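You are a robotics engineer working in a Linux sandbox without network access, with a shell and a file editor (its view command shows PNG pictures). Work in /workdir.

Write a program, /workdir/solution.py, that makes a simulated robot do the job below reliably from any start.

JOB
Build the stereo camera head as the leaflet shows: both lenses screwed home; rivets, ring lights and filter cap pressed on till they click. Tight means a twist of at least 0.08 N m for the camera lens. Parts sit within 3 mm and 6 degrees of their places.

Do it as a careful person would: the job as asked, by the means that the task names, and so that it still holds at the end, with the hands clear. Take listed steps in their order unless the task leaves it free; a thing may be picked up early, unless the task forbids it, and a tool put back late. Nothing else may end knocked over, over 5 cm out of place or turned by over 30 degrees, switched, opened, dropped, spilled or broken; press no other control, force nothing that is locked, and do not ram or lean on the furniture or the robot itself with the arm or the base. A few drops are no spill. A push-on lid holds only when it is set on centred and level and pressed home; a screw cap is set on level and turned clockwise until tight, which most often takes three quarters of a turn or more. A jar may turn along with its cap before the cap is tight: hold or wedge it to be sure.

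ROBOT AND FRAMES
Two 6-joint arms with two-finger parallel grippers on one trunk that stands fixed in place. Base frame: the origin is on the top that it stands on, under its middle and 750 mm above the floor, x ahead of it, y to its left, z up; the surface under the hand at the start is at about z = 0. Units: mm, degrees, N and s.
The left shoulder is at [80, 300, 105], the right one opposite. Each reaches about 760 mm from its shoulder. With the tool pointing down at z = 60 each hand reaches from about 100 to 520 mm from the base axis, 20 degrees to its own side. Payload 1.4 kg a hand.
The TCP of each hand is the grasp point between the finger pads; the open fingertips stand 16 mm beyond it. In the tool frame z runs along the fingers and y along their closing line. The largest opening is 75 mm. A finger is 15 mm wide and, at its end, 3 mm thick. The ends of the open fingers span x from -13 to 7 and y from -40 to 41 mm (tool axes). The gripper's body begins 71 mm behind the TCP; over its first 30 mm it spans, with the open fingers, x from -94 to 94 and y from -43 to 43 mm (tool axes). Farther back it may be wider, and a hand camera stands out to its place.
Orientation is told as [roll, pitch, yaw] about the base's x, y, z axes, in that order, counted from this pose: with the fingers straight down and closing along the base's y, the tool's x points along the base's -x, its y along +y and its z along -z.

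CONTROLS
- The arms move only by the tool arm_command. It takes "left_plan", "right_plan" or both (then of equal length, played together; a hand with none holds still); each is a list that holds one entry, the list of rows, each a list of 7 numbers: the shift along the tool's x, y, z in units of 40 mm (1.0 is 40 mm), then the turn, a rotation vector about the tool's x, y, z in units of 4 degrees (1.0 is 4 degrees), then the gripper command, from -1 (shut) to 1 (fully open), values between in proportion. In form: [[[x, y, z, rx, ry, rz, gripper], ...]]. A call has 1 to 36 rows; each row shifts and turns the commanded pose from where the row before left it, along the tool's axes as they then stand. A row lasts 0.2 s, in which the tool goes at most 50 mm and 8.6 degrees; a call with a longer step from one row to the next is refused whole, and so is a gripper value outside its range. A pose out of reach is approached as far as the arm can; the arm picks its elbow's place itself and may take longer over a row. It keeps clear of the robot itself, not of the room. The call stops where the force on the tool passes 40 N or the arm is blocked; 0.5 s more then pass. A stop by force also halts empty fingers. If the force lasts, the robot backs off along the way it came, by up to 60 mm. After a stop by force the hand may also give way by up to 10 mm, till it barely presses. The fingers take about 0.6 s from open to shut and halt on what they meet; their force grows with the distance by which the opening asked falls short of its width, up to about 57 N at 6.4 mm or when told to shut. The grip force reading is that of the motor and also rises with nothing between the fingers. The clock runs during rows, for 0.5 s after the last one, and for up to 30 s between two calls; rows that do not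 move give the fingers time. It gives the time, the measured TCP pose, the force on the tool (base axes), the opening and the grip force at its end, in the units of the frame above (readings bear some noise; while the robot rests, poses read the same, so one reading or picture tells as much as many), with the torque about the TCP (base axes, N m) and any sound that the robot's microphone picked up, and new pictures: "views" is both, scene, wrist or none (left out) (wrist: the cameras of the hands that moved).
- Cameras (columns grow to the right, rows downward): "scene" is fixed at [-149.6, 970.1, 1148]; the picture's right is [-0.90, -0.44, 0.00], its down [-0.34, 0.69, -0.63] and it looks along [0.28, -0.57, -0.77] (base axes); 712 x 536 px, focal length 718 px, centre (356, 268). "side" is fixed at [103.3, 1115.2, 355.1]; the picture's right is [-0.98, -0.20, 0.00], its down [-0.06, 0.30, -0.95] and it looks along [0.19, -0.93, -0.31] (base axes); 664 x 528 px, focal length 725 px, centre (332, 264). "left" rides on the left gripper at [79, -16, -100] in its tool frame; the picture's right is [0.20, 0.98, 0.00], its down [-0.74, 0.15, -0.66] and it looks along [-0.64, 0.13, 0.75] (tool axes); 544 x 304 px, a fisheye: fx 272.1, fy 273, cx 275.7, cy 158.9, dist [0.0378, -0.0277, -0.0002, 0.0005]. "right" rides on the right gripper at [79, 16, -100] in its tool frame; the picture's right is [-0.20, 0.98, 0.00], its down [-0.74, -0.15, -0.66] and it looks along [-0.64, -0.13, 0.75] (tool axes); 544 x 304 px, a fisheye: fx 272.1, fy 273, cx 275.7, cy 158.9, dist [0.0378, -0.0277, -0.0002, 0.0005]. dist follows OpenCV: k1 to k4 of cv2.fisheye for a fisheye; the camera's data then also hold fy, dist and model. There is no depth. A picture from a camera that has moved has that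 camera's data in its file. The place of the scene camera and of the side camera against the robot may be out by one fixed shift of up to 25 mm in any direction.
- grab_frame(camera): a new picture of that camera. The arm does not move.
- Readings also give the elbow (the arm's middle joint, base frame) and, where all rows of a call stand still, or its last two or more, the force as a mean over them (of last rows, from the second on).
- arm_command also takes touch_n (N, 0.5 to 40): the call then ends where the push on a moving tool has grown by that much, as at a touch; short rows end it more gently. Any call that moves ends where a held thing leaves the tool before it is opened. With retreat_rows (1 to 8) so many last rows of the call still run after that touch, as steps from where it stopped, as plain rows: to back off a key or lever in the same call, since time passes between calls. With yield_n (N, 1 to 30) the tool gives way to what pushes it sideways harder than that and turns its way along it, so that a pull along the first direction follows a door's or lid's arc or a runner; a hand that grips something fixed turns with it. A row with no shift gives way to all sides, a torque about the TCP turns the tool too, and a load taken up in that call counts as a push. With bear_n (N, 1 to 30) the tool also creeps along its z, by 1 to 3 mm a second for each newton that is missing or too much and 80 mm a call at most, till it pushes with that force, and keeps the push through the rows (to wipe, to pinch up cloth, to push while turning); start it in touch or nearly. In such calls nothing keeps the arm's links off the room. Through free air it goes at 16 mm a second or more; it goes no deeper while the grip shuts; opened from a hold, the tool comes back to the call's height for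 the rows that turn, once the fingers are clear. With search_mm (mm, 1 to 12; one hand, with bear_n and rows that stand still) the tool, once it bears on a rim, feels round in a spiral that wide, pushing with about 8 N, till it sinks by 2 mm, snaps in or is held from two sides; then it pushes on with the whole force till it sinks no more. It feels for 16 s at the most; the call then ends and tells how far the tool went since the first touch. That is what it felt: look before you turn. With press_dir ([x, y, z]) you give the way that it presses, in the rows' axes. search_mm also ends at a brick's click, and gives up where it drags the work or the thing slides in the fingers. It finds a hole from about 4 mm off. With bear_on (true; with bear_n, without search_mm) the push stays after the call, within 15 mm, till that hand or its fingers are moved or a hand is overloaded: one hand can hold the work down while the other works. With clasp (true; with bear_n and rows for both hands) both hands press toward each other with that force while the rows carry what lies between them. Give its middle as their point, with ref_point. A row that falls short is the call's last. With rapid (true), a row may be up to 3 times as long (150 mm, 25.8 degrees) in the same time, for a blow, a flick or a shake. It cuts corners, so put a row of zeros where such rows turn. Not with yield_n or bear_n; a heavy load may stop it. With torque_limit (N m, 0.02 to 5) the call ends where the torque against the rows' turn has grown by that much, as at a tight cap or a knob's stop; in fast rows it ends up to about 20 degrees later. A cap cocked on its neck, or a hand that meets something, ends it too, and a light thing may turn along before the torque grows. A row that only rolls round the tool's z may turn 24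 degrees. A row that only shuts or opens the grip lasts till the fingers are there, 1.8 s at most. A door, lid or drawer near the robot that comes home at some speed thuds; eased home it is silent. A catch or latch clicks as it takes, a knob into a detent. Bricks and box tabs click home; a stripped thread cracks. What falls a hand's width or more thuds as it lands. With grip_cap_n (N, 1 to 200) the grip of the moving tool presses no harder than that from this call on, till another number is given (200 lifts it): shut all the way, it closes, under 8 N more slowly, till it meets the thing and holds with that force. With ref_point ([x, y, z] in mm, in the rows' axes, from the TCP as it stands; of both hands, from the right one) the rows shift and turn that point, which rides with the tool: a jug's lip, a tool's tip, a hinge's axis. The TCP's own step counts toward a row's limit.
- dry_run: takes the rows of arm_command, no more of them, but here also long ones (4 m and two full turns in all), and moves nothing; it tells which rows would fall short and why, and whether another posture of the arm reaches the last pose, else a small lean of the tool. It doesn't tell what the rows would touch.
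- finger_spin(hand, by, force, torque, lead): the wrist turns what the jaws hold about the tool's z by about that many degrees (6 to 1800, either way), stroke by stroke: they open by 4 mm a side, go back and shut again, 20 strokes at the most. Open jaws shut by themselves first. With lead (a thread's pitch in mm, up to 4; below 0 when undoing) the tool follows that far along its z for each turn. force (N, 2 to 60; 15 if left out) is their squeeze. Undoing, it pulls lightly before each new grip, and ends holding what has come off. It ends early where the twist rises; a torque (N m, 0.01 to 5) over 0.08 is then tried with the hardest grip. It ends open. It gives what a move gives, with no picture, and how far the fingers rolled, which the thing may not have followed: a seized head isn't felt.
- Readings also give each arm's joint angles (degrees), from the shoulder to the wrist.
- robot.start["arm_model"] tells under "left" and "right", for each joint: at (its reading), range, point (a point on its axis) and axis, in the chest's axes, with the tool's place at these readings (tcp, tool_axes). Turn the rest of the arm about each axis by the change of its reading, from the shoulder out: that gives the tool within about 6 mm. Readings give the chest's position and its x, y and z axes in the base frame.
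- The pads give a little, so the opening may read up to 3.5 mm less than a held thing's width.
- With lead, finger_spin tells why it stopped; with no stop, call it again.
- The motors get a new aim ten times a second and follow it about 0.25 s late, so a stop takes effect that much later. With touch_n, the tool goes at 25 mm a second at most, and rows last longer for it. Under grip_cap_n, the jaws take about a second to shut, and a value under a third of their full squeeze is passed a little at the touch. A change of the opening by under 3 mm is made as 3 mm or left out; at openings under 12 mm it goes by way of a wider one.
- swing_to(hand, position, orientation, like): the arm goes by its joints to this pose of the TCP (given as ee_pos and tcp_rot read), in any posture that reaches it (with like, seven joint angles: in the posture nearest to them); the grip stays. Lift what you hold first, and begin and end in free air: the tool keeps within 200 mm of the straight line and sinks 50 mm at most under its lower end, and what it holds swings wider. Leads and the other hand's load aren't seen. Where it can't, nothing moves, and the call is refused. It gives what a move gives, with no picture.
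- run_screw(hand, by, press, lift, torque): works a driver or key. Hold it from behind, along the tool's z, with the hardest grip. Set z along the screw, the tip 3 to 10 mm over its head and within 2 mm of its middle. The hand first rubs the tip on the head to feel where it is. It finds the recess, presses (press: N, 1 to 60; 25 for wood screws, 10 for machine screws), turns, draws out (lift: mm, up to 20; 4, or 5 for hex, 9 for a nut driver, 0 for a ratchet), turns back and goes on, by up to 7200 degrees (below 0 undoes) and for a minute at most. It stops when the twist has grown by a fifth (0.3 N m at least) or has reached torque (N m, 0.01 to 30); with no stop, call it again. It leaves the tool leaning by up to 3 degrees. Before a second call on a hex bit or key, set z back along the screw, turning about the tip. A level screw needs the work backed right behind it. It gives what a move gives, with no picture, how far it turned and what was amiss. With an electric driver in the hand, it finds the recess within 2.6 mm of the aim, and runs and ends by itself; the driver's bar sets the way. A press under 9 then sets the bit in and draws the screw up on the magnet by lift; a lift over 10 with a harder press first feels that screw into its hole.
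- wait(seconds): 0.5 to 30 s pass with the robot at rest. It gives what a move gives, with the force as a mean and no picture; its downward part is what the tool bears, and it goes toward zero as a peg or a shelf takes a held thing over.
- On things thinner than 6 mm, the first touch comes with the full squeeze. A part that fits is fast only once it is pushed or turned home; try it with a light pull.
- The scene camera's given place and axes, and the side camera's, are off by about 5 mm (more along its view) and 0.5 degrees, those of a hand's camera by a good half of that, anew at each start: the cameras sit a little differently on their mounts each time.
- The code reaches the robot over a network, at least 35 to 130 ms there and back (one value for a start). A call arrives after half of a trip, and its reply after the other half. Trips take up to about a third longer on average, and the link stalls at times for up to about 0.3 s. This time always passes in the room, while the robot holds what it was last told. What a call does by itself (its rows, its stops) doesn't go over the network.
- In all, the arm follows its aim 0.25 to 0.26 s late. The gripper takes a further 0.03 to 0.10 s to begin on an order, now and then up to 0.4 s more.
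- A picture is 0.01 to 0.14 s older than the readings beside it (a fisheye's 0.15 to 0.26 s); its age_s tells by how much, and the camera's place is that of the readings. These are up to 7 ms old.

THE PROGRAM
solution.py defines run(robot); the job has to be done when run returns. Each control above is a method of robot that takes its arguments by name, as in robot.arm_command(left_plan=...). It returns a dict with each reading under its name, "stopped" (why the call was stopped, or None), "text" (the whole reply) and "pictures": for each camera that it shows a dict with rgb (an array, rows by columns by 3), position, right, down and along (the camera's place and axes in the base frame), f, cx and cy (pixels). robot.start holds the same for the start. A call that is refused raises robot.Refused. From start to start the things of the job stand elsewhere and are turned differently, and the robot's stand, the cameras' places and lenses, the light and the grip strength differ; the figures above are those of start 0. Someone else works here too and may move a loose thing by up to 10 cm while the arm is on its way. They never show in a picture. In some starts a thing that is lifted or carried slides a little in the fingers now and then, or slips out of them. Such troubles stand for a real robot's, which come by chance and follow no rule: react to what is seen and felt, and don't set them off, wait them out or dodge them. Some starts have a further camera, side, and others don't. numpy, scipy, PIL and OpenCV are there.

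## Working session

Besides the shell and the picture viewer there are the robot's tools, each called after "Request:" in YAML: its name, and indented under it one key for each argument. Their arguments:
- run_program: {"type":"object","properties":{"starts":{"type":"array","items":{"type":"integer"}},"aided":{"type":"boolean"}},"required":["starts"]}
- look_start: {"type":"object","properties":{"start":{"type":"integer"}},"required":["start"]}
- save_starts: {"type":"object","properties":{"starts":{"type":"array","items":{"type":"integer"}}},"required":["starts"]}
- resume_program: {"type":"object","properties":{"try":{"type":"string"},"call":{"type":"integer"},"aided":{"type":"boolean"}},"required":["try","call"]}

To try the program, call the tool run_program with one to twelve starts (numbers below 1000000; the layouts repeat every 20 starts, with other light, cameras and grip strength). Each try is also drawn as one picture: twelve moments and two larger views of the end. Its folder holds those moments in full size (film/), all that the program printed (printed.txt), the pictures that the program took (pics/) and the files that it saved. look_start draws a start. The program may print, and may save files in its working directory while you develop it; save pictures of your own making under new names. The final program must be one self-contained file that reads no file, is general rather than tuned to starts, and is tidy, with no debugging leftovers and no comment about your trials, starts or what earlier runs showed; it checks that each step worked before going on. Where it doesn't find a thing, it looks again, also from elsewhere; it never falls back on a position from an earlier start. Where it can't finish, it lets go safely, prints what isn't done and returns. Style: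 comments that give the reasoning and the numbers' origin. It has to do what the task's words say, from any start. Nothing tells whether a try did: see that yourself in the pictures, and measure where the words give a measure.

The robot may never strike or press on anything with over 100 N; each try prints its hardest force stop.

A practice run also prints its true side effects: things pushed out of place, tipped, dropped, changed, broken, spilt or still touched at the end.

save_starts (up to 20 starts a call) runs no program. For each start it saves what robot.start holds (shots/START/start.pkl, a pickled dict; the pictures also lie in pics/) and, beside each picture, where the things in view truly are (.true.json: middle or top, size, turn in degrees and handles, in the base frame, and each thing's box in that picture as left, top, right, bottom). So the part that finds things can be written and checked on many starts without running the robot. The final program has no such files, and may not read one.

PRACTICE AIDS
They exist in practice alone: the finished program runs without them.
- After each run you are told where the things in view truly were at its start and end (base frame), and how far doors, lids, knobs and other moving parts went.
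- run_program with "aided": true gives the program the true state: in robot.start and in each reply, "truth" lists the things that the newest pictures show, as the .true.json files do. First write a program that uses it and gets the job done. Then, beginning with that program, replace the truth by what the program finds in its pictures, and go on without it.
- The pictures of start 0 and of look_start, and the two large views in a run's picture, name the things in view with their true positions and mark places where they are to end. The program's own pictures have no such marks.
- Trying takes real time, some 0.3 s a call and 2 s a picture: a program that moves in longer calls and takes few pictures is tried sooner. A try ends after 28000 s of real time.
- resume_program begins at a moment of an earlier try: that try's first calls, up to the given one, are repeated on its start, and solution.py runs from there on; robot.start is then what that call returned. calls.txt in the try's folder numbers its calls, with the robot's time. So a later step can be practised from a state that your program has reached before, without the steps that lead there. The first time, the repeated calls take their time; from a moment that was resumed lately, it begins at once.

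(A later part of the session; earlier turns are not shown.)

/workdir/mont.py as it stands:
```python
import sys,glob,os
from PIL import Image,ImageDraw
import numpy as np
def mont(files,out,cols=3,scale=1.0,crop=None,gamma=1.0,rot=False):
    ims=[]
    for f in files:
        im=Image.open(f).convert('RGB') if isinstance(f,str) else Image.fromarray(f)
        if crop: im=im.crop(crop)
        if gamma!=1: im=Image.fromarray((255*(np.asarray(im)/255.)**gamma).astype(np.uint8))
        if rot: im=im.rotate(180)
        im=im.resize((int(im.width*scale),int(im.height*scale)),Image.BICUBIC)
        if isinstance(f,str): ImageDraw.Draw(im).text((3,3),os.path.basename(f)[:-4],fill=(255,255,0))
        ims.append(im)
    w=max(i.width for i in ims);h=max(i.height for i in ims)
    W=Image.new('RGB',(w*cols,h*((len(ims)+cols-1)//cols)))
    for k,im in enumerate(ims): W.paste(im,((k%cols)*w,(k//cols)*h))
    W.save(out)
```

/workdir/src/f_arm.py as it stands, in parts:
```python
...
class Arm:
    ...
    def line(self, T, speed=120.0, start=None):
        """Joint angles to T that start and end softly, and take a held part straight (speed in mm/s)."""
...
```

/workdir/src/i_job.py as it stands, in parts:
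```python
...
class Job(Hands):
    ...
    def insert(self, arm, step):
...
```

```bash
cd /workdir && grep -h -E '!!' runs/024_start*/log.txt | sed -E 's/^ *[0-9]+ +[0-9]+ +//; s/[0-9.]+/N/g' | sort | uniq -c | sort -rn | head -20; cat dev/sh.py dev/zo.py dev/raw.py dev/t1.py
```

```text
     74 !! arm_command  heard: snap
      6 !! arm_command  heard: pop
      1 !! arm_command stopped in row N (left hand): the held thing left the tool; the commanded pose is now the measured one stopped in row N (left hand): the held thing left the tool; the commanded pose is now the measured one
# usage: sh.py scale cols run:n,n,n run:n-m ...
import sys,glob
sys.path.insert(0,'/workdir')
from mont import mont
fs=[]
for a in sys.argv[3:]:
    r,ns=a.split(':'); all_=sorted(glob.glob(f'/workdir/runs/{r}/o/0*.jpg'))
    for n in ns.split(','):
        lo,hi=(n.split('-')*2)[:2]; fs+=[f for f in all_ if int(lo)<=int(f[-8:-4])<=int(hi)]
mont(fs,'/workdir/tmp/a.png',int(sys.argv[2]),float(sys.argv[1])); print([f[-8:-4] for f in fs])
# usage: zo.py scale cols x0,y0,x1,y1 run:n,n ...   zoomed crops with the believed outlines
import sys; args=sys.argv[1:]; sys.argv=sys.argv[:1]
exec(open('/workdir/dev/t1.py').read().split("if __name__")[0])
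sc=float(args[0]); x0,y0,x1,y1=map(int,args[2].split(',')); ims=[]
for a in args[3:]:
    r,ns=a.split(':'); V={n:(v,d) for n,v,d in views(r)}
    for n in ns.split(','):
        lo,hi=(n.split('-')*2)[:2]
        for k,(v,d) in V.items():
            if int(lo)<=k<=int(hi):
                im=cv2.resize((255*(v.rgb[y0:y1,x0:x1]/255)**0.5).astype(np.uint8),None,fx=sc,fy=sc,interpolation=cv2.INTER_CUBIC)
                for name,T,held,_ in d['things']:
                    others=[(K[b].body,P) for b,P,_,_ in d['things'] if P is not T and norm(P[:3,3]-T[:3,3])<160]
                    p,tg,w=v.outline(K[name].body if held else K[name].stowed,T,others)
                    if len(p):
                        u=((v.project(apply(T,p[:,1::2].reshape(-1,3)))-[x0,y0]+0.5)*sc-0.5).round().astype(int)
                        for q in u: cv2.circle(im,(int(q[0]),int(q[1])),1,(0,255,0) if held else (255,0,0),-1)
                cv2.putText(im,str(k),(3,14),0,0.5,(255,255,0)); ims.append(im)
mont(ims,'/workdir/tmp/a.png',int(args[1]))
# usage: raw.py scale cols x0,y0,x1,y1 run:n,n ...   raw (brightened) crops of the pictures behind overlay numbers
import sys; args=sys.argv[1:]; sys.argv=sys.argv[:1]
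exec(open('/workdir/dev/t1.py').read().split("if __name__")[0])
sc=float(args[0]); x0,y0,x1,y1=map(int,args[2].split(',')); ims=[]
for a in args[3:]:
    r,ns=a.split(':'); V={n:v for n,v,d in views(r)}
    for n in ns.split(','):
        lo,hi=(n.split('-')*2)[:2]
        for k in V:
            if int(lo)<=k<=int(hi): ims.append(cv2.resize((255*(V[k].rgb[y0:y1,x0:x1]/255)**0.55).astype(np.uint8),None,fx=sc,fy=sc,interpolation=cv2.INTER_CUBIC))
mont(ims,'/workdir/tmp/a.png',int(args[1]))
exec(open('/workdir/dev/common.py').read())
K={k.name:k for k,_ in KIT}
def views(run):
    calls=[int(l.split()[0]) for l in open(f'runs/{run}/calls.txt') if 'grab_frame' in l]
    pics=sorted((x for x in glob.glob(f'runs/{run}/pics/*.png') if not os.path.basename(x).startswith('000')),key=lambda x:int(os.path.basename(x).split('_')[0]))
    M=dict(zip(calls[-len(pics):],pics))
    for f in sorted(glob.glob(f'runs/{run}/o/0*.pkl')):
        d=pickle.load(open(f,'rb')); n=int(os.path.basename(f)[:4])
        g=[M[n]] if n in M else []
        if not g: continue
        v=View(loadpic(g[0]),d['camera']); v.blind[256:]=True; v.mask(Fingers(d['width'],0.8).hulls,inv(d['mount'])); v.white=d['white']
        yield n,v,d
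if __name__=='__main__':
  res={}
  for run in sys.argv[1:]:
    for n,v,d in views(run):
        for name,T,held,_ in d['things']:
            k=K[name]; others=[(K[a].body,P) for a,P,_,_ in d['things'] if P is not T and norm(P[:3,3]-T[:3,3])<160]
            if norm(T[:3,3]-v.camera[:3,3])>260+1.5*k.size: continue
            f=refine(v,k.body,T,spread(.5,.5,.5,.5),others)
            if f.share<0.55 or f.count<10: continue
            a,b,c=tint(v,k,f.pose[None],others); res.setdefault(name,[]).append((a[0],b[0],c[0],f.share,f.count))
  for name,r in res.items():
    r=np.array(r); print(name,len(r)); print('  on',np.percentile(r[:,0],[0,5,25,50]),' apart',np.percentile(r[:,1],[0,5,25,50]),'share',np.percentile(r[:,3],[5,25,50]),'n',np.percentile(r[:,4],[0,5,25,50]))
```

```bash
cd /workdir && python dev/zo.py 4 3 200,90,330,230 024_start30:307,310,361,364 024_start31:300-312; grep -n -E 'grasp rivet|gripped 1[34]|in hand \[.* 3[0-9]\.|at grasp' runs/024_start34/log.txt | tail -32; for s in 30 31 32 33 34 35 36 37 38 39 41 49; do echo $s $(grep -A1 -E 'at grasp' runs/024_start$s/log.txt | grep -E 'gripped 1[34]' | awk '{print $4}'); done
```

```text
187: 163   254 at grasp [-0.36  0.17  1.05 -0.08  0.24  0.05]
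225: 186   292 at grasp [-1.4  -1.54 -0.31  0.04  0.15  0.7 ]
229: 188   294 at grasp [-0.51 -0.31 -0.21  0.03 -0.03  0.31]
265: 211   333 at grasp [-0.37 -0.33 -0.18 -0.05  0.27 -0.01]
305: 237   380 at grasp [-0.48  0.12 -0.97  0.16 -0.22  0.17]
371: 265   429 at grasp [-0.25 -0.56 -0.31  0.03  0.34 -0.2 ]
442: 292   475 grasp rivet 3.00 0 40.00 0.02
482: 302   494 at grasp [ 0.37  0.18  0.31  0.47  0.16 -0.58]
483: 303   496 gripped 13.30 60.30
485: 305   498 in hand [-0.58  0.16 35.48] 1.01
545: 325   533 grasp rivet 5.00 0 40.00 0.07
582: 333   548 at grasp [-0.44 -0.43 -0.    0.28 -0.14 -0.33]
583: 334   550 gripped 13.30 60.50
585: 336   552 in hand [ 0.74  0.62 35.31] 0.60
650: 356   585 grasp rivet 2.43 0 40.00 0.39
662: 364   597 at grasp [-0.21  0.84  0.34  0.04 -0.05 -0.16]
663: 365   599 gripped 13.30 59.90
665: 367   601 in hand [-0.47  0.54 35.57] 0.91
743: 397   651 grasp rivet 2.34 0 20.00 0.39
750: 405   663 at grasp [-0.03  0.97  0.48 -0.06  0.38 -0.21]
751: 406   665 gripped 14.00 59.50
753: 408   666 in hand [-1.9  -0.41 33.99] 1.43
1076: 552   927 grasp rivet 34.68 0 150.75 0.47
1113: 560   942 at grasp [-0.6  -2.71 -0.69  0.68  0.12 -0.2 ]
1126: 563   948 at grasp [-0.2  -0.82 -0.29  0.01 -0.27  0.06]
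1127: 564   950 gripped 13.50 59.40
1262: 594   996 at grasp [-0.76  0.32 -1.07  0.1  -0.14 -0.32]
1435: 680  1180 at grasp [-0.65  1.46  0.17  0.47 -0.09 -0.46]
1440: 682  1182 at grasp [ 0.74  0.13 -0.3   0.13 -0.34 -0.08]
1633: 800  1422 at grasp [-1.07 -0.04 -0.53 -0.    0.14 -0.09]
1762: 835  1479 at grasp [ 1.05 -0.67  0.39 -0.34 -0.3   0.14]
1921: 878  1547 at grasp [-1.18  0.39 -0.11  0.26 -0.01 -0.  ]
30 14.20 13.40 13.90
31 13.50 13.50 13.50 13.30
32 13.40 13.40 13.40 13.40
33 13.50 13.50 13.50 13.50
34 13.30 13.30 13.30 14.00 13.50
35
36 13.30 13.30 13.30 13.30
37 13.40 13.40 13.40 13.40
38 13.30 13.30 13.30 13.30
39 13.40 13.40 13.40 13.40 13.40 13.40 13.40
41 13.50 13.50 13.30 13.30
49 13.40 13.40 13.40 13.40 13.40 13.40 13.20 13.40
```

View /workdir/tmp/a.png

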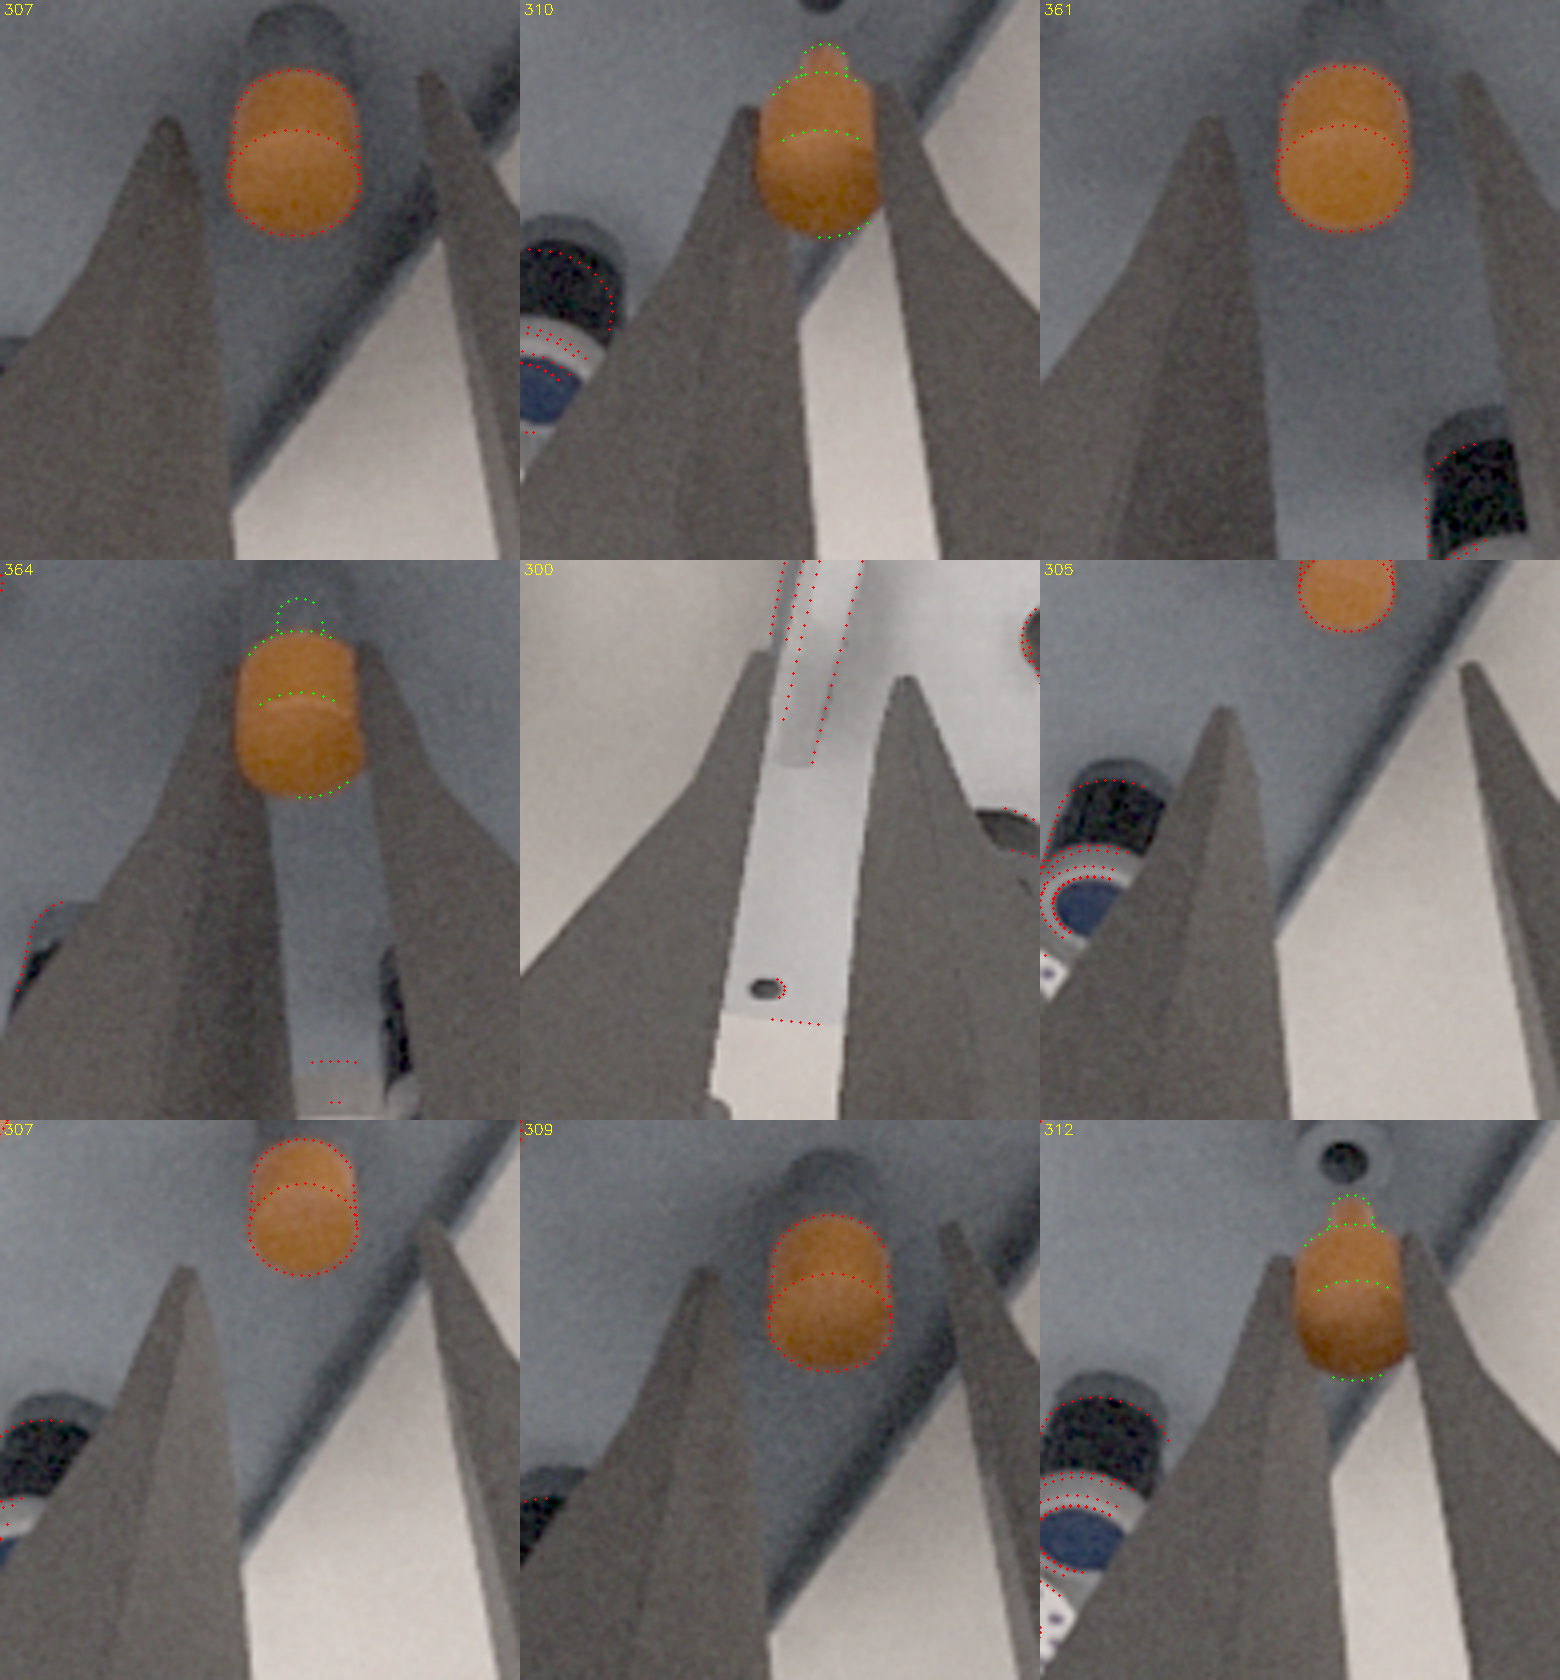

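```bash
cd /workdir && grep -h -E 'gripped 1[2345]\.' runs/0*/log.txt | awk '{print $4, int($5)}' | sort | uniq -c; echo; grep -h -E 'gripped 2[3-7]\.' runs/0*/log.txt | awk '{print $4}' | sort | uniq -c; grep -h -E 'gripped' runs/0*/log.txt | awk '{print int($5)}' | sort | uniq -c; python dev/top.py 35 2>&1 | tail -3; cat dev/top.py
```

```text
      1 13.20 50
      1 13.20 60
      3 13.30 54
      2 13.30 55
      2 13.30 56
      1 13.30 58
      4 13.30 59
      2 13.30 60
      1 13.40 49
      9 13.40 50
      5 13.40 51
      4 13.40 52
      3 13.40 53
      5 13.40 54
      1 13.40 55
     10 13.40 56
      5 13.40 57
      2 13.40 58
      7 13.40 59
      3 13.40 60
      1 13.50 49
      4 13.50 50
      1 13.50 51
      3 13.50 52
      4 13.50 53
      6 13.50 54
      1 13.50 56
      3 13.50 59
      3 13.50 60
      1 13.70 50
      1 13.90 49
      2 13.90 50
      1 13.90 54
      1 13.90 59
      1 14.00 53
      2 14.00 54
      2 14.00 55
      1 14.00 57
      1 14.00 59
      2 14.10 50
      1 14.10 52
      1 14.10 60
      1 14.20 50
      1 14.20 53
      3 14.20 54
      1 14.20 58
      1 14.30 51
      3 14.30 54
      2 14.30 57
      1 14.40 51
      1 14.60 54

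      2 25.20
      9 25.30
     16 25.40
     14 25.50
      4 25.60
      3 25.70
      1 38
      1 45
     46 49
     72 50
     46 51
     37 52
     51 53
     81 54
     36 55
     43 56
     36 57
     23 58
     68 59
     38 60
    st=pickle.load(open(f'/workdir/shots/{s}/start.pkl','rb')); p=st['pictures']['scene']
                   ~~~~^^^^^^^^^^^^^^^^^^^^^^^^^^^^^^^^^^^^^^
FileNotFoundError: [Errno 2] No such file or directory: '/workdir/shots/35/start.pkl'
import sys,pickle,glob,json,numpy as np,cv2
sys.path.insert(0,'/workdir')
from mont import mont
ims=[]
for s in map(int,sys.argv[1].split(',')):
    st=pickle.load(open(f'/workdir/shots/{s}/start.pkl','rb')); p=st['pictures']['scene']
    R=np.c_[p['right'],p['down'],p['along']]; o=np.array(p['position'])
    X,Y=np.meshgrid(np.arange(0,760,1.6),np.arange(750,-520,-1.6),indexing='xy')
    P=(np.stack([X,Y,0*X],-1)-o)@R
    u=(P[...,0]/P[...,2]*p['f']+p['cx']).astype(np.float32); v=(P[...,1]/P[...,2]*p['f']+p['cy']).astype(np.float32)
    im=cv2.remap(np.array(p['rgb']),u,v,cv2.INTER_LINEAR)
    for x in range(100,760,100): im[:,int(x/1.6)]=(255,0,0) if x==400 else (0,160,0)
    for y in range(-400,701,100): im[int((750-y)/1.6)]=(255,0,0) if abs(y) in(0,400) else (0,160,0)
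    d=json.load(open(glob.glob(f'/workdir/shots/{s}/pics/*scene*.true.json')[0])); L=d if isinstance(d,list) else d['things']
    for t in L:
        if 'ring' in t['name'] or 'mount' in t['name']: cv2.circle(im,(int(t['centre'][0]/1.6),int((750-t['centre'][1])/1.6)),3,(255,255,0),-1)
    cv2.putText(im,str(s),(3,20),0,0.8,(255,255,0),2); ims.append(im)
mont(ims,'/workdir/tmp/a.png',5)
```

```bash
cd /workdir && python dev/top.py 0,1,2,3,4,5,6,7,8,9,10,11,12,13,14,15,16,17,18,19 && python -c "
import cv2; im=cv2.imread('tmp/a.png'); print(im.shape); cv2.imwrite('tmp/a.png',cv2.resize(im,None,fx=0.62,fy=0.62,interpolation=cv2.INTER_AREA))"; grep -v -E ' share |head pan' runs/024_start35/log.txt | grep -n -A14 -E 'grasp face plate' | head -60
```

```text
(3176, 2375, 3)
92: 257   424 grasp face plate 32.05 0 100.60 0.72
93- 266   443 at grasp [-0.63  0.83  0.33  0.24 -0.09 -0.37]
94- 267   445 gripped 5.50 49.90
95- 269   446 in hand [ 0.71 39.94 21.59] 0.89
96- 269   446 seat cost 21.98 -110.26
97- 273   459     stray 0.45 [-0.76 -0.54 -4.78 -1.26  2.26 -0.06]
98- 275   461 STATE over 5 wall 1296.53 cpu 24.76
99- 279   470 hover 4.56 [ 1.02  3.34 11.56 -0.1   0.36 -0.42]
100- 283   478 hover 4.51 [ 0.64  3.2  11.46  0.01 -0.47 -0.67]
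101- 287   486 hover 4.18 [ 1.75  2.53 12.88 -0.45 -0.16 -1.04]
102- 288   489 dipped [ 1.21  2.63 11.    0.15  0.37 -0.92] [1.0, 1.35, 10.09]
103- 289   490 wiggle 0 [ 0.    0.94 24.02 -0.25  1.04 -0.6 ] [0.83, 0.91, 5.46]
104- 290   492 wiggle 1 [ 3.02  2.5  24.39  0.07  0.72 -0.39] [-0.3, 0.2, 4.74]
105- 291   494 wiggle 2 [ 0.13  1.73 24.27 -0.22  1.45 -0.4 ] [1.32, 0.26, 4.98]
106- 292   495 wiggle 3 [ 3.48  2.49 24.12 -0.16  1.01 -0.2 ] [-0.36, -0.91, 6.13]
--
293: 641  1150 grasp face plate 31.86 0 100.59 0.68
294- 649  1159 at grasp [-0.92 -0.43  0.29 -0.45  0.28 -0.34]
295- 650  1161 gripped 5.50 49.90
296- 652  1163 in hand [ 0.99 39.91 21.46] 1.27
297- 652  1163 seat cost 21.06 -108.84
298- 658  1177 STATE over 5 wall 4062.14 cpu 54.02
299- 662  1186 hover 2.10 [-0.65  1.85  1.12  0.43  0.01 -0.4 ]
300- 666  1194 hover 0.74 [ 0.41  0.34  2.42 -0.04  0.1   0.18]
301- 669  1200 hover 0.11 [ 0.05 -0.44  2.68 -0.1  -0.14  0.02]
302- 670  1202 dipped [-0.28  0.3  -2.39  0.39  0.44  0.32] [-0.34, 0.44, 0.66]
303- 671  1204 sunk 40.80 [-0.63 -0.43  9.07 -0.64 -0.17  0.35] level 51.36 [0.61, -1.96, 6.47]
304- 672  1204 seen [ 0.12  0.09  9.04 -0.69 -0.12  0.49]
305- 676  1212 hover 0.16 [ 0.19 -0.06  0.49  0.24 -0.18 -0.18]
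306- 679  1218 hover 0.50 [-0.36 -0.42  0.98 -0.02 -0.05 -0.02]
307- 680  1220 dipped [ 0.75  0.12 -2.64  0.45  0.11  0.19] [-0.62, 0.46, 0.61]
```

View /workdir/tmp/a.png

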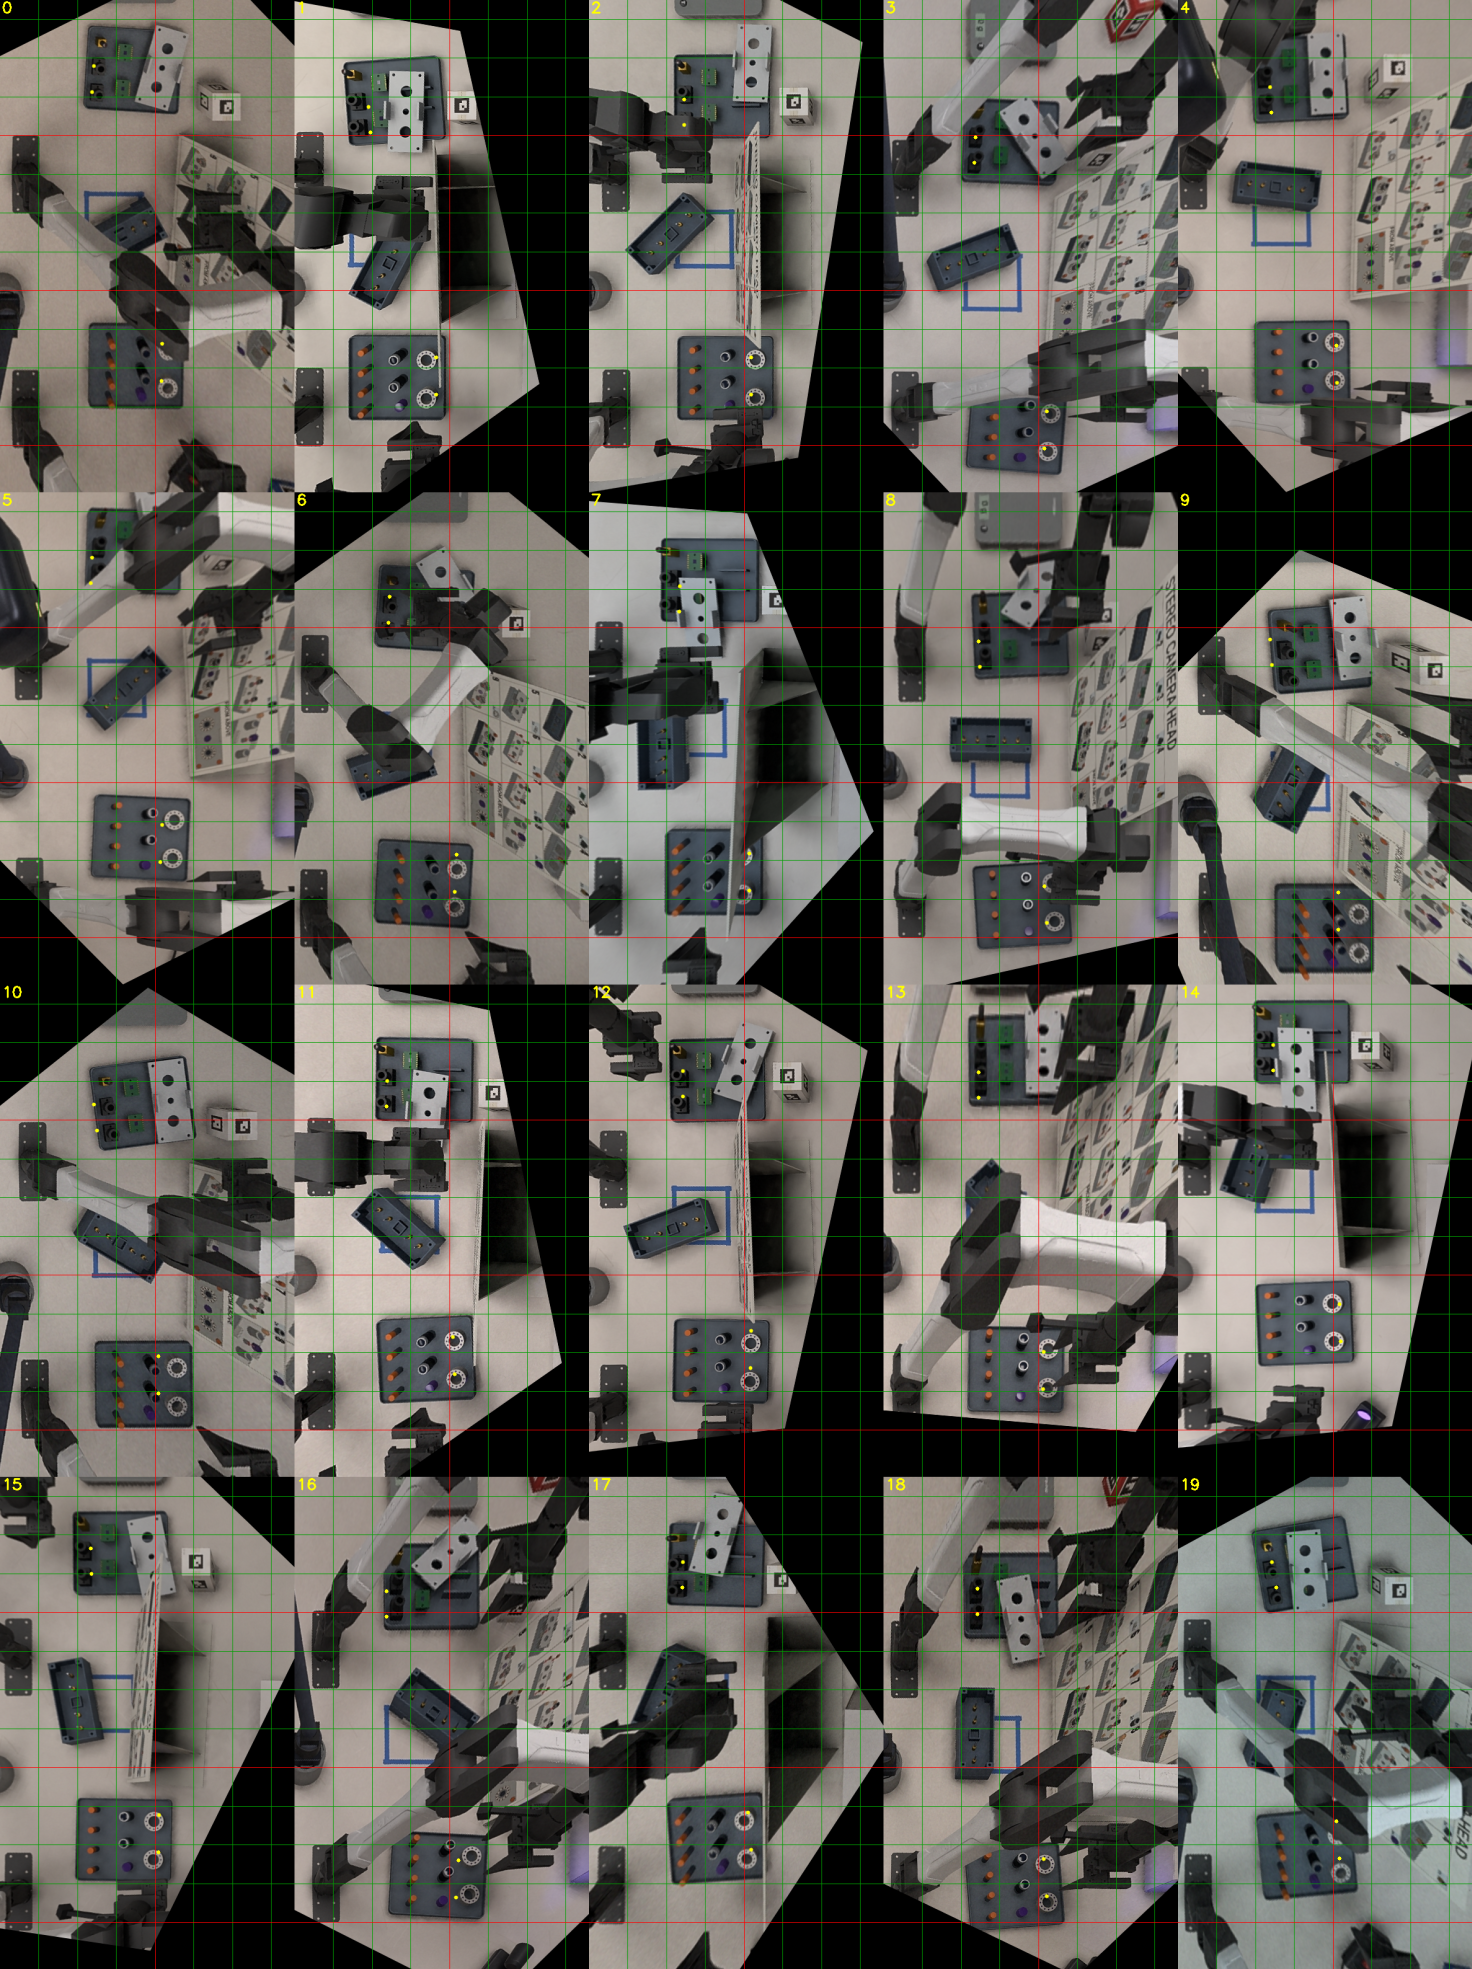

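```bash
cd /workdir && python - <<'E'
import json,glob
for s in (15,1,2):
    d=json.load(open(glob.glob(f'shots/{s}/pics/*scene*.true.json')[0])); L=d if isinstance(d,list) else d['things']
    print(s,sorted(set(t['name'] for t in L)))
print([s for s in range(20) if glob.glob(f'shots/{s}/pics/*side*.png')])
E
ls runs/024_start35/film | head -20; ls shots/15/pics
```

```text
15 ['camera housing', 'camera lens', 'dot projector', 'face plate', 'filter cap', 'lens mount', 'push rivet', 'ring light', 'sensor board']
1 ['camera housing', 'camera lens', 'dot projector', 'face plate', 'filter cap', 'lens mount', 'push rivet', 'ring light', 'sensor board']
2 ['camera housing', 'camera lens', 'dot projector', 'face plate', 'filter cap', 'lens mount', 'push rivet', 'ring light', 'sensor board']
[0, 1, 2, 3, 4, 5, 6, 7, 8, 9, 10, 11, 12, 13, 14, 15, 16, 17, 18, 19]
00_0s.png
01_38s.png
02_94s.png
03_139s.png
04_228s.png
05_324s.png
06_510s.png
07_700s.png
08_863s.png
09_1011s.png
10_1247s.png
11_1390s.png
000_left.json
000_left.png
000_left.true.json
000_right.json
000_right.png
000_right.true.json
000_scene.json
000_scene.png
000_scene.true.json
000_side.json
000_side.png
000_side.true.json
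```

```bash
cd /workdir && python - <<'E'
import cv2,numpy as np,json,sys
sys.path.insert(0,'.')
from mont import mont
ims=[]
for s in (15,2,12,1):
    im=cv2.imread(f'shots/{s}/pics/000_side.png')[...,::-1].copy(); p=json.load(open(f'shots/{s}/pics/000_side.json'))
    R=np.c_[p['right'],p['down'],p['along']]; o=np.array(p['position'])
    def pr(P):
        P=(np.array(P,float)-o)@R; return tuple((P[:2]/P[2]*p['f']+[p['cx'],p['cy']]).astype(int).tolist())
    for y in (400,):
        for x in (350,400,450,500): cv2.line(im,pr((x,y,0)),pr((x,y,300)),(255,0,0) if x==400 else (0,200,0))
        for z in (0,100,200,300): cv2.line(im,pr((350,y,z)),pr((500,y,z)),(0,200,0))
    print(s,o); ims.append(im)
mont(ims,'tmp/a.png',2)
E
```

```text
15 [-334.5 -943.5  471.1]
2 [-211.5 -636.2  511.6]
12 [ -546.  -1298.3   478. ]
1 [ -593.7 -1308.3   533.2]
```

View /workdir/tmp/a.png

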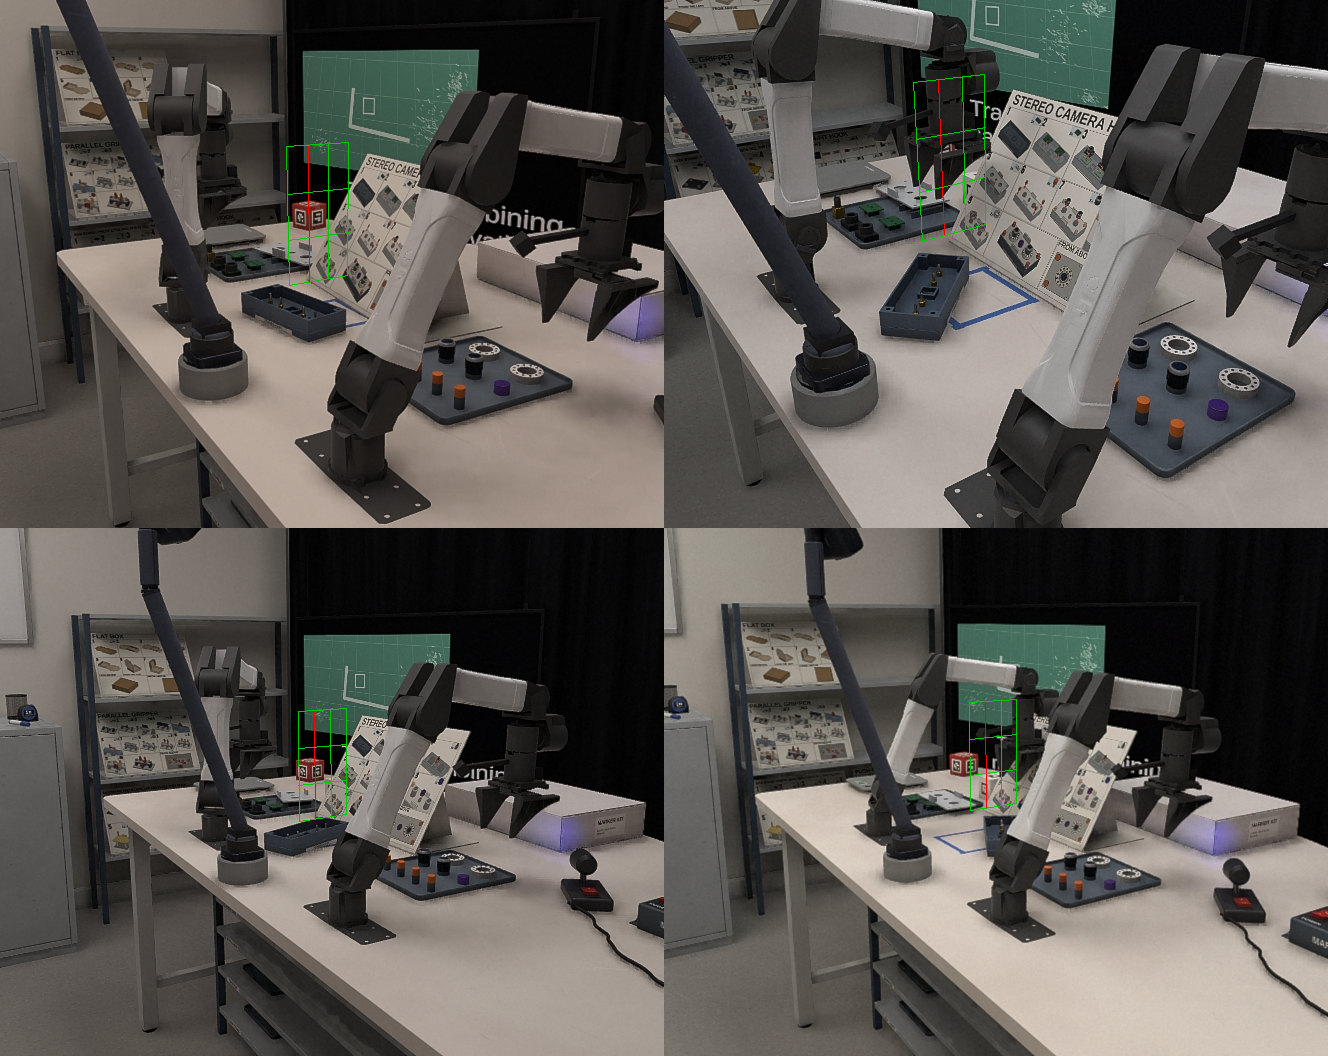

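```bash
cd /workdir && for f in runs/02[34]_start*/log.txt; do grep -A1 -E '^ *[0-9]+ +[0-9]+ +stray' $f | grep -v '^--' | paste - - | grep -v housing | sed "s#^#$(echo $f | cut -d/ -f2 | cut -c3-) #" | sed -E 's/ +/ /g' | cut -c1-170; done | head -90
```

```text
3_start21 115 178 stray 0.57 [ 0.78 0.17 -0.06 -0.43 -4.95 -1.51]	 115 178 sensor board share 0.73 n 104 tint 0.64 0.96 [-0.11 0.66 -2.02 0.1 -5.32 -2.38]
3_start21 437 716 stray 0.42 [10.02 4.99 0.67 -0.43 0.18 -0.03]	 437 716 rivet share 0.56 n 33 tint 0.63 0.72 [ 9.72 4.17 1.25 -0.44 0.18 -0.02]
3_start21 448 734 stray 0.45 [ 7.14 10.17 1.29 0.17 -0.23 1.35]	 448 734 rivet share 0.55 n 31 tint 0.80 0.58 [12.25 11.82 2.1 0.65 -0.38 3.21]
3_start21 450 736 stray 0.48 [ 6.91 6.88 -1.72 -2.84 1.27 9.53]	 450 736 rivet share 0.58 n 31 tint 0.78 0.52 [ 7.99 8.98 1.28 -2.12 0.19 -0.76]
3_start22 252 412 stray 0.32 [-0.37 -0.51 -4.78 -0.63 0.62 -0.42]	 252 412 face plate share 0.84 n 208 tint 0.97 0.93 [-0.36 -0.1 -5.45 -0.61 1.05 0.14]
3_start23 222 338 stray 0.60 [-0.77 0.32 -3.19 -1.32 -2.59 -0.43]	 222 338 dot projector share 0.70 n 93 tint 0.67 0.72 [-2.14 1.36 -3.48 -1.52 -2.62 -0.77]
3_start28 244 370 stray 0.32 [ 7.98 0.97 -12.37 4.62 -25.85 0.8 ]	 244 370 dot projector share 0.64 n 60 tint 0.46 0.80 [ 7.38 0.32 -12.82 5.44 -29.49 2.87]
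3_start29 29 41 stray 0.59 [ 3.2 3.02 -2.71 6.67 -7.14 -0.24]	 29 41 dot projector share 0.73 n 95 tint 0.50 0.96 [ 3.53 1.55 -1.33 6.9 -6.73 0.38]
3_start29 99 152 stray 0.33 [-4.35 4.89 0.45 0.05 0.13 0.77]	 99 152 dot projector share 0.54 n 8 tint 0.65 0.02 [-4.76 4.58 1.4 0.16 -0.11 0.95]
3_start29 111 170 stray 0.46 [-0.65 0.86 -1.75 0.44 1.67 -3.43]	 111 170 dot projector share 0.57 n 52 tint 0.52 0.73 [-0.38 0.79 -1.71 1.89 2.74 -3.23]
4_start30 26 37 stray 0.42 [-2.21 -9.13 8.88 1.64 4.35 -1.89]	 26 37 sensor board share 0.53 n 104 tint 0.92 0.96 [ -4.49 -15.11 13.11 -0.21 6.18 -1.96]
4_start30 356 563 stray 0.41 [-2.02 0.44 0.65 -0.8 0.12 -0.34]	 356 563 lens share 0.68 n 45 tint 0.70 0.91 [-2.93 1.78 0.25 -0.97 0.24 0. ]
4_start30 375 597 stray 0.53 [ 5.53 6.85 2.01 22.8 -18.7 -2.12]	 375 597 rivet share 0.65 n 13 tint 0.65 0.94 [ 5.43 6.77 2.23 22.81 -18.62 -2.1 ]
4_start30 453 729 stray 0.43 [-2.4 2.8 -0.7 -0.6 -0.57 0.16]	 453 729 lens share 0.59 n 16 tint 0.05 0.00 [-7.48 3.44 0.27 -0.3 -0.24 0.11]
4_start30 530 854 stray 0.49 [ 1.02 2.54 -18.75 5.2 -5.99 -0.63]	 530 854 rivet share 0.63 n 16 tint 0.96 0.65 [ 0.98 2.54 -18.78 5.19 -6. -0.66]
4_start31 136 214 stray 0.60 [-0.7 -0.15 0.21 -5.48 0.4 -0.32]	 136 214 sensor board share 0.82 n 104 tint 0.73 0.96 [ 0.23 -0.44 -0.9 -5.91 0.22 -0.1 ]
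4_start32 58 86 stray 0.52 [-8.48 -1.02 -2.23 -0.54 1.2 -0.24]	 58 86 ring light share 0.85 n 90 tint 0.87 0.97 [-9.47 -2.83 -1.05 -0.51 1.15 -0.17]
4_start32 486 788 stray 0.47 [-4.52 -1.7 -3.72 -0.36 1.67 0.33]	 486 788 ring light share 0.86 n 37 tint 0.74 0.95 [-3.78 -1.52 -3.3 -0.24 1.48 0.34]
4_start34 277 449 stray 0.58 [ 0.5 0.5 -1.61 0.48 -0.94 -0.35]	 277 449 face plate share 0.77 n 156 tint 0.97 0.93 [ 0.05 0.02 -3.03 0. -1.16 0.08]
4_start34 663 1155 stray 0.30 [-13.44 22.82 0.21 -1.95 -1.6 -0.75]	 663 1155 filter cap share 0.51 n 37 tint 0.72 0.02 [-11.81 24.95 -0.83 -1.81 -1.69 -0.51]
4_start34 666 1158 stray 0.41 [-4.57 2.19 0.44 0.4 0.4 0.05]	 666 1158 ring light share 0.54 n 17 tint 0.79 0.89 [-5.45 2.72 -0.06 0.37 0.51 0.02]
4_start34 672 1168 stray 0.39 [-25.56 8.87 -1.82 -0.82 -2.67 4.33]	 672 1168 ring light share 0.52 n 91 tint 0.86 0.96 [-26.11 9.84 -8.6 0.04 -0.76 3.02]
4_start34 675 1172 stray 0.48 [-13.24 -4. 3.43 -0.14 1.73 -4.53]	 675 1172 ring light share 0.84 n 90 tint 0.84 0.97 [-13.98 -3.18 4.9 -0.4 1. -1.41]
4_start34 675 1172 stray 0.40 [ 0.05 15.59 1.63 -1.69 -1.29 -1.51]	 675 1172 filter cap share 0.54 n 37 tint 0.79 0.02 [ 0.9 16.15 1.13 -2.05 -2.79 -1.22]
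4_start34 682 1182 stray 0.45 [-3.18 -0.37 2.94 -0.57 0.09 -2.17]	 682 1182 filter cap share 0.57 n 36 tint 0.90 0.03 [-3.91 -0.35 3.41 -0.47 -0.36 -1.31]
4_start35 273 459 stray 0.45 [-0.76 -0.54 -4.78 -1.26 2.26 -0.06]	 273 459 face plate share 0.85 n 202 tint 0.97 0.94 [-0.7 -0.11 -5.16 -1.22 1.85 -0.12]
4_start35 630 1125 stray 0.54 [-0.66 -0.2 -2.12 0.28 1.58 0.08]	 630 1125 face plate share 0.82 n 170 tint 0.97 0.94 [-0.26 0.53 -3.35 0.61 1.1 0.03]
4_start35 762 1364 stray 0.26 [-0.25 -0.56 -6.41 -1.62 0.26 0.02]	 762 1364 face plate share 0.83 n 201 tint 0.97 0.94 [-0.27 -0.3 -6.59 -1.56 0.27 0.05]
4_start36 264 426 stray 0.45 [ 1.71 -3.23 15.68 4.23 3.26 -0.04]	 264 426 dot projector share 0.57 n 37 tint 0.79 0.04 [ 1.79 -3.24 15.45 4.13 3.66 -0.2 ]
4_start41 129 190 stray 0.52 [ 0.57 -0.47 0.03 0.22 -0.69 0.96]	 129 190 lens mount share 0.68 n 23 tint 0.92 0.52 [ 0.79 -0.74 0.14 0.33 -0.65 0.92]
4_start41 134 198 stray 0.59 [ 0.7 -0.66 -1.13 -0.63 -2.54 0.87]	 134 198 sensor board share 0.73 n 103 tint 0.84 0.96 [ 0.09 -0.4 -1.89 -0.57 -3.82 0.41]
```

```bash
cd /workdir && grep -l -E 'left the tool|slipped out' runs/*/log.txt; for f in $(grep -l -E 'left the tool|slipped out' runs/*/log.txt); do echo == $f; grep -v -E ' share |head pan' $f | grep -B4 -A8 -m1 -E 'left the tool|slipped out' | cut -c1-200; done; ls -d runs/0* | wc -l; grep -c 'gripped' runs/0*/log.txt | awk -F: '{s+=$2} END {print s}'
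```

```text
runs/023_start22/log.txt
runs/023_start23/log.txt
runs/023_start25/log.txt
runs/023_start26/log.txt
runs/024_start39/log.txt
== runs/023_start22/log.txt
 557   983 stroke 745 0.04 22.00 25.90 20.60 -0.63
 562   998 stroke 910 0.03 22.00 26.00 18.00 -1.74
 567  1014 stroke 1075 0.10 22.00 25.80 18.00 -1.37
 572  1030 stroke 1240 0.03 22.00 22.50 18.50 -0.85
 573  1032   !! arm_command stopped in row 4 (right hand): the held thing left the tool; the commanded pose is now the measured one stopped in row 4 (right hand): the held thing left the tool; the com
 577  1046 stroke 1405 0.43 26.00 25.80 24.90 -1.24
 582  1054 stroke 1435 0.43 26.00 25.80 24.20 -1.09
 586  1059 PLACED lens True [ 0.01 -0.24 -0.01  0.04  0.28 -0.  ] 49.09
 586  1059 STATE before 12 wall 1682.35 cpu 50.94
 586  1059 grasp filter cap 44.80 0 0.00 0.14
 596  1072 at grasp [ 0.5  -1.21  1.12  0.03 -0.02 -0.08]
 599  1078 at grasp [ 0.3  -0.26 -0.88  0.05 -0.06 -0.25]
 600  1079 gripped 21.80 53.80
== runs/023_start23/log.txt
 661  1150 stroke 580 0.05 22.00 26.00 20.20 -0.39
 666  1165 stroke 745 0.00 22.00 25.80 18.60 -2.69
 671  1181 stroke 910 0.03 22.00 25.60 19.40 -0.90
 676  1196 stroke 1075 0.03 22.00 25.80 19.20 -1.93
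 681  1212   !! arm_command stopped in row 23 (right hand): the held thing left the tool; the commanded pose is now the measured one stopped in row 23 (right hand): the held thing left the tool; the c
 681  1212 stroke 1240 -0.02 22.00 0.00 39.40 -3.68
 686  1226   !! arm_command stopped in row 14 (right hand): the held thing left the tool; the commanded pose is now the measured one stopped in row 14 (right hand): the held thing left the tool; the c
 686  1226 stroke 1405 -0.04 26.00 0.00 39.50 -3.05
 691  1240   !! arm_command stopped in row 12 (right hand): the held thing left the tool; the commanded pose is now the measured one stopped in row 12 (right hand): the held thing left the tool; the c
 691  1240 stroke 1570 -0.01 30.00 0.00 39.60 0.05
 696  1255   !! arm_command stopped in row 13 (right hand): the held thing left the tool; the commanded pose is now the measured one stopped in row 13 (right hand): the held thing left the tool; the c
 696  1255 stroke 1735 0.02 34.00 1.50 0.20 -0.70
 701  1271   !! arm_command stopped in row 13 (right hand): the held thing left the tool; the commanded pose is now the measured one stopped in row 13 (right hand): the held thing left the tool; the c
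== runs/023_start25/log.txt
== runs/023_start26/log.txt
 513   865 stroke 745 0.02 22.00 25.80 21.40 0.25
 518   881 stroke 910 0.04 22.00 25.90 17.40 0.40
 523   896 stroke 1075 0.08 22.00 25.60 21.80 0.69
 528   912 stroke 1240 0.00 22.00 20.00 20.70 0.72
 529   913   !! arm_command stopped in row 3 (right hand): the held thing left the tool; the commanded pose is now the measured one stopped in row 3 (right hand): the held thing left the tool; the com
 533   928 stroke 1405 0.32 26.00 25.90 21.30 -2.93
 538   936 stroke 1435 0.32 26.00 25.90 22.60 -3.02
 542   940 PLACED lens True [-0.33  0.54 -0.2   0.06 -0.14  0.  ] 48.90
 542   940 STATE before 11 wall 1435.17 cpu 50.95
 542   940 grasp lens 53.50 0 80.00 0.19
 552   957 at grasp [-1.6  -0.2   1.28  0.2  -0.07 -0.59]
 555   963 at grasp [-0.18  1.07 -0.86 -0.21  0.14 -0.08]
 556   965 gripped 25.40 56.50
== runs/024_start39/log.txt
 274   434 at grasp [ 0.73  0.16 -0.57  0.23  0.19 -0.17]
 275   436 gripped 5.30 56.90
 277   438 in hand [ -0.65 -40.02  22.57] 0.50
 277   438 seat cost 16.05 -108.89
 278   440   !! arm_command stopped in row 5 (left hand): the held thing left the tool; the commanded pose is now the measured one stopped in row 5 (left hand): the held thing left the tool; the comma
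 278   440 SETBACK the left arm was stopped: stopped in row 5 (left hand): the held thing left the tool; the commanded pose is now the measured one
 278   440 LOST face plate [262.44 199.01  91.42]
 284   447 FOUND face plate [255.57 216.59   0.55] 88.59 1.54
 284   447 grasp face plate 31.80 0 -91.41 1.54
 291   457 at grasp [-0.4   0.38 -0.49  0.12  0.26 -0.04]
 292   459 gripped 5.30 57.30
 294   461 in hand [-0.44 39.96 22.46] 0.41
 294   461 seat cost 16.09 -109.01
77
579
```

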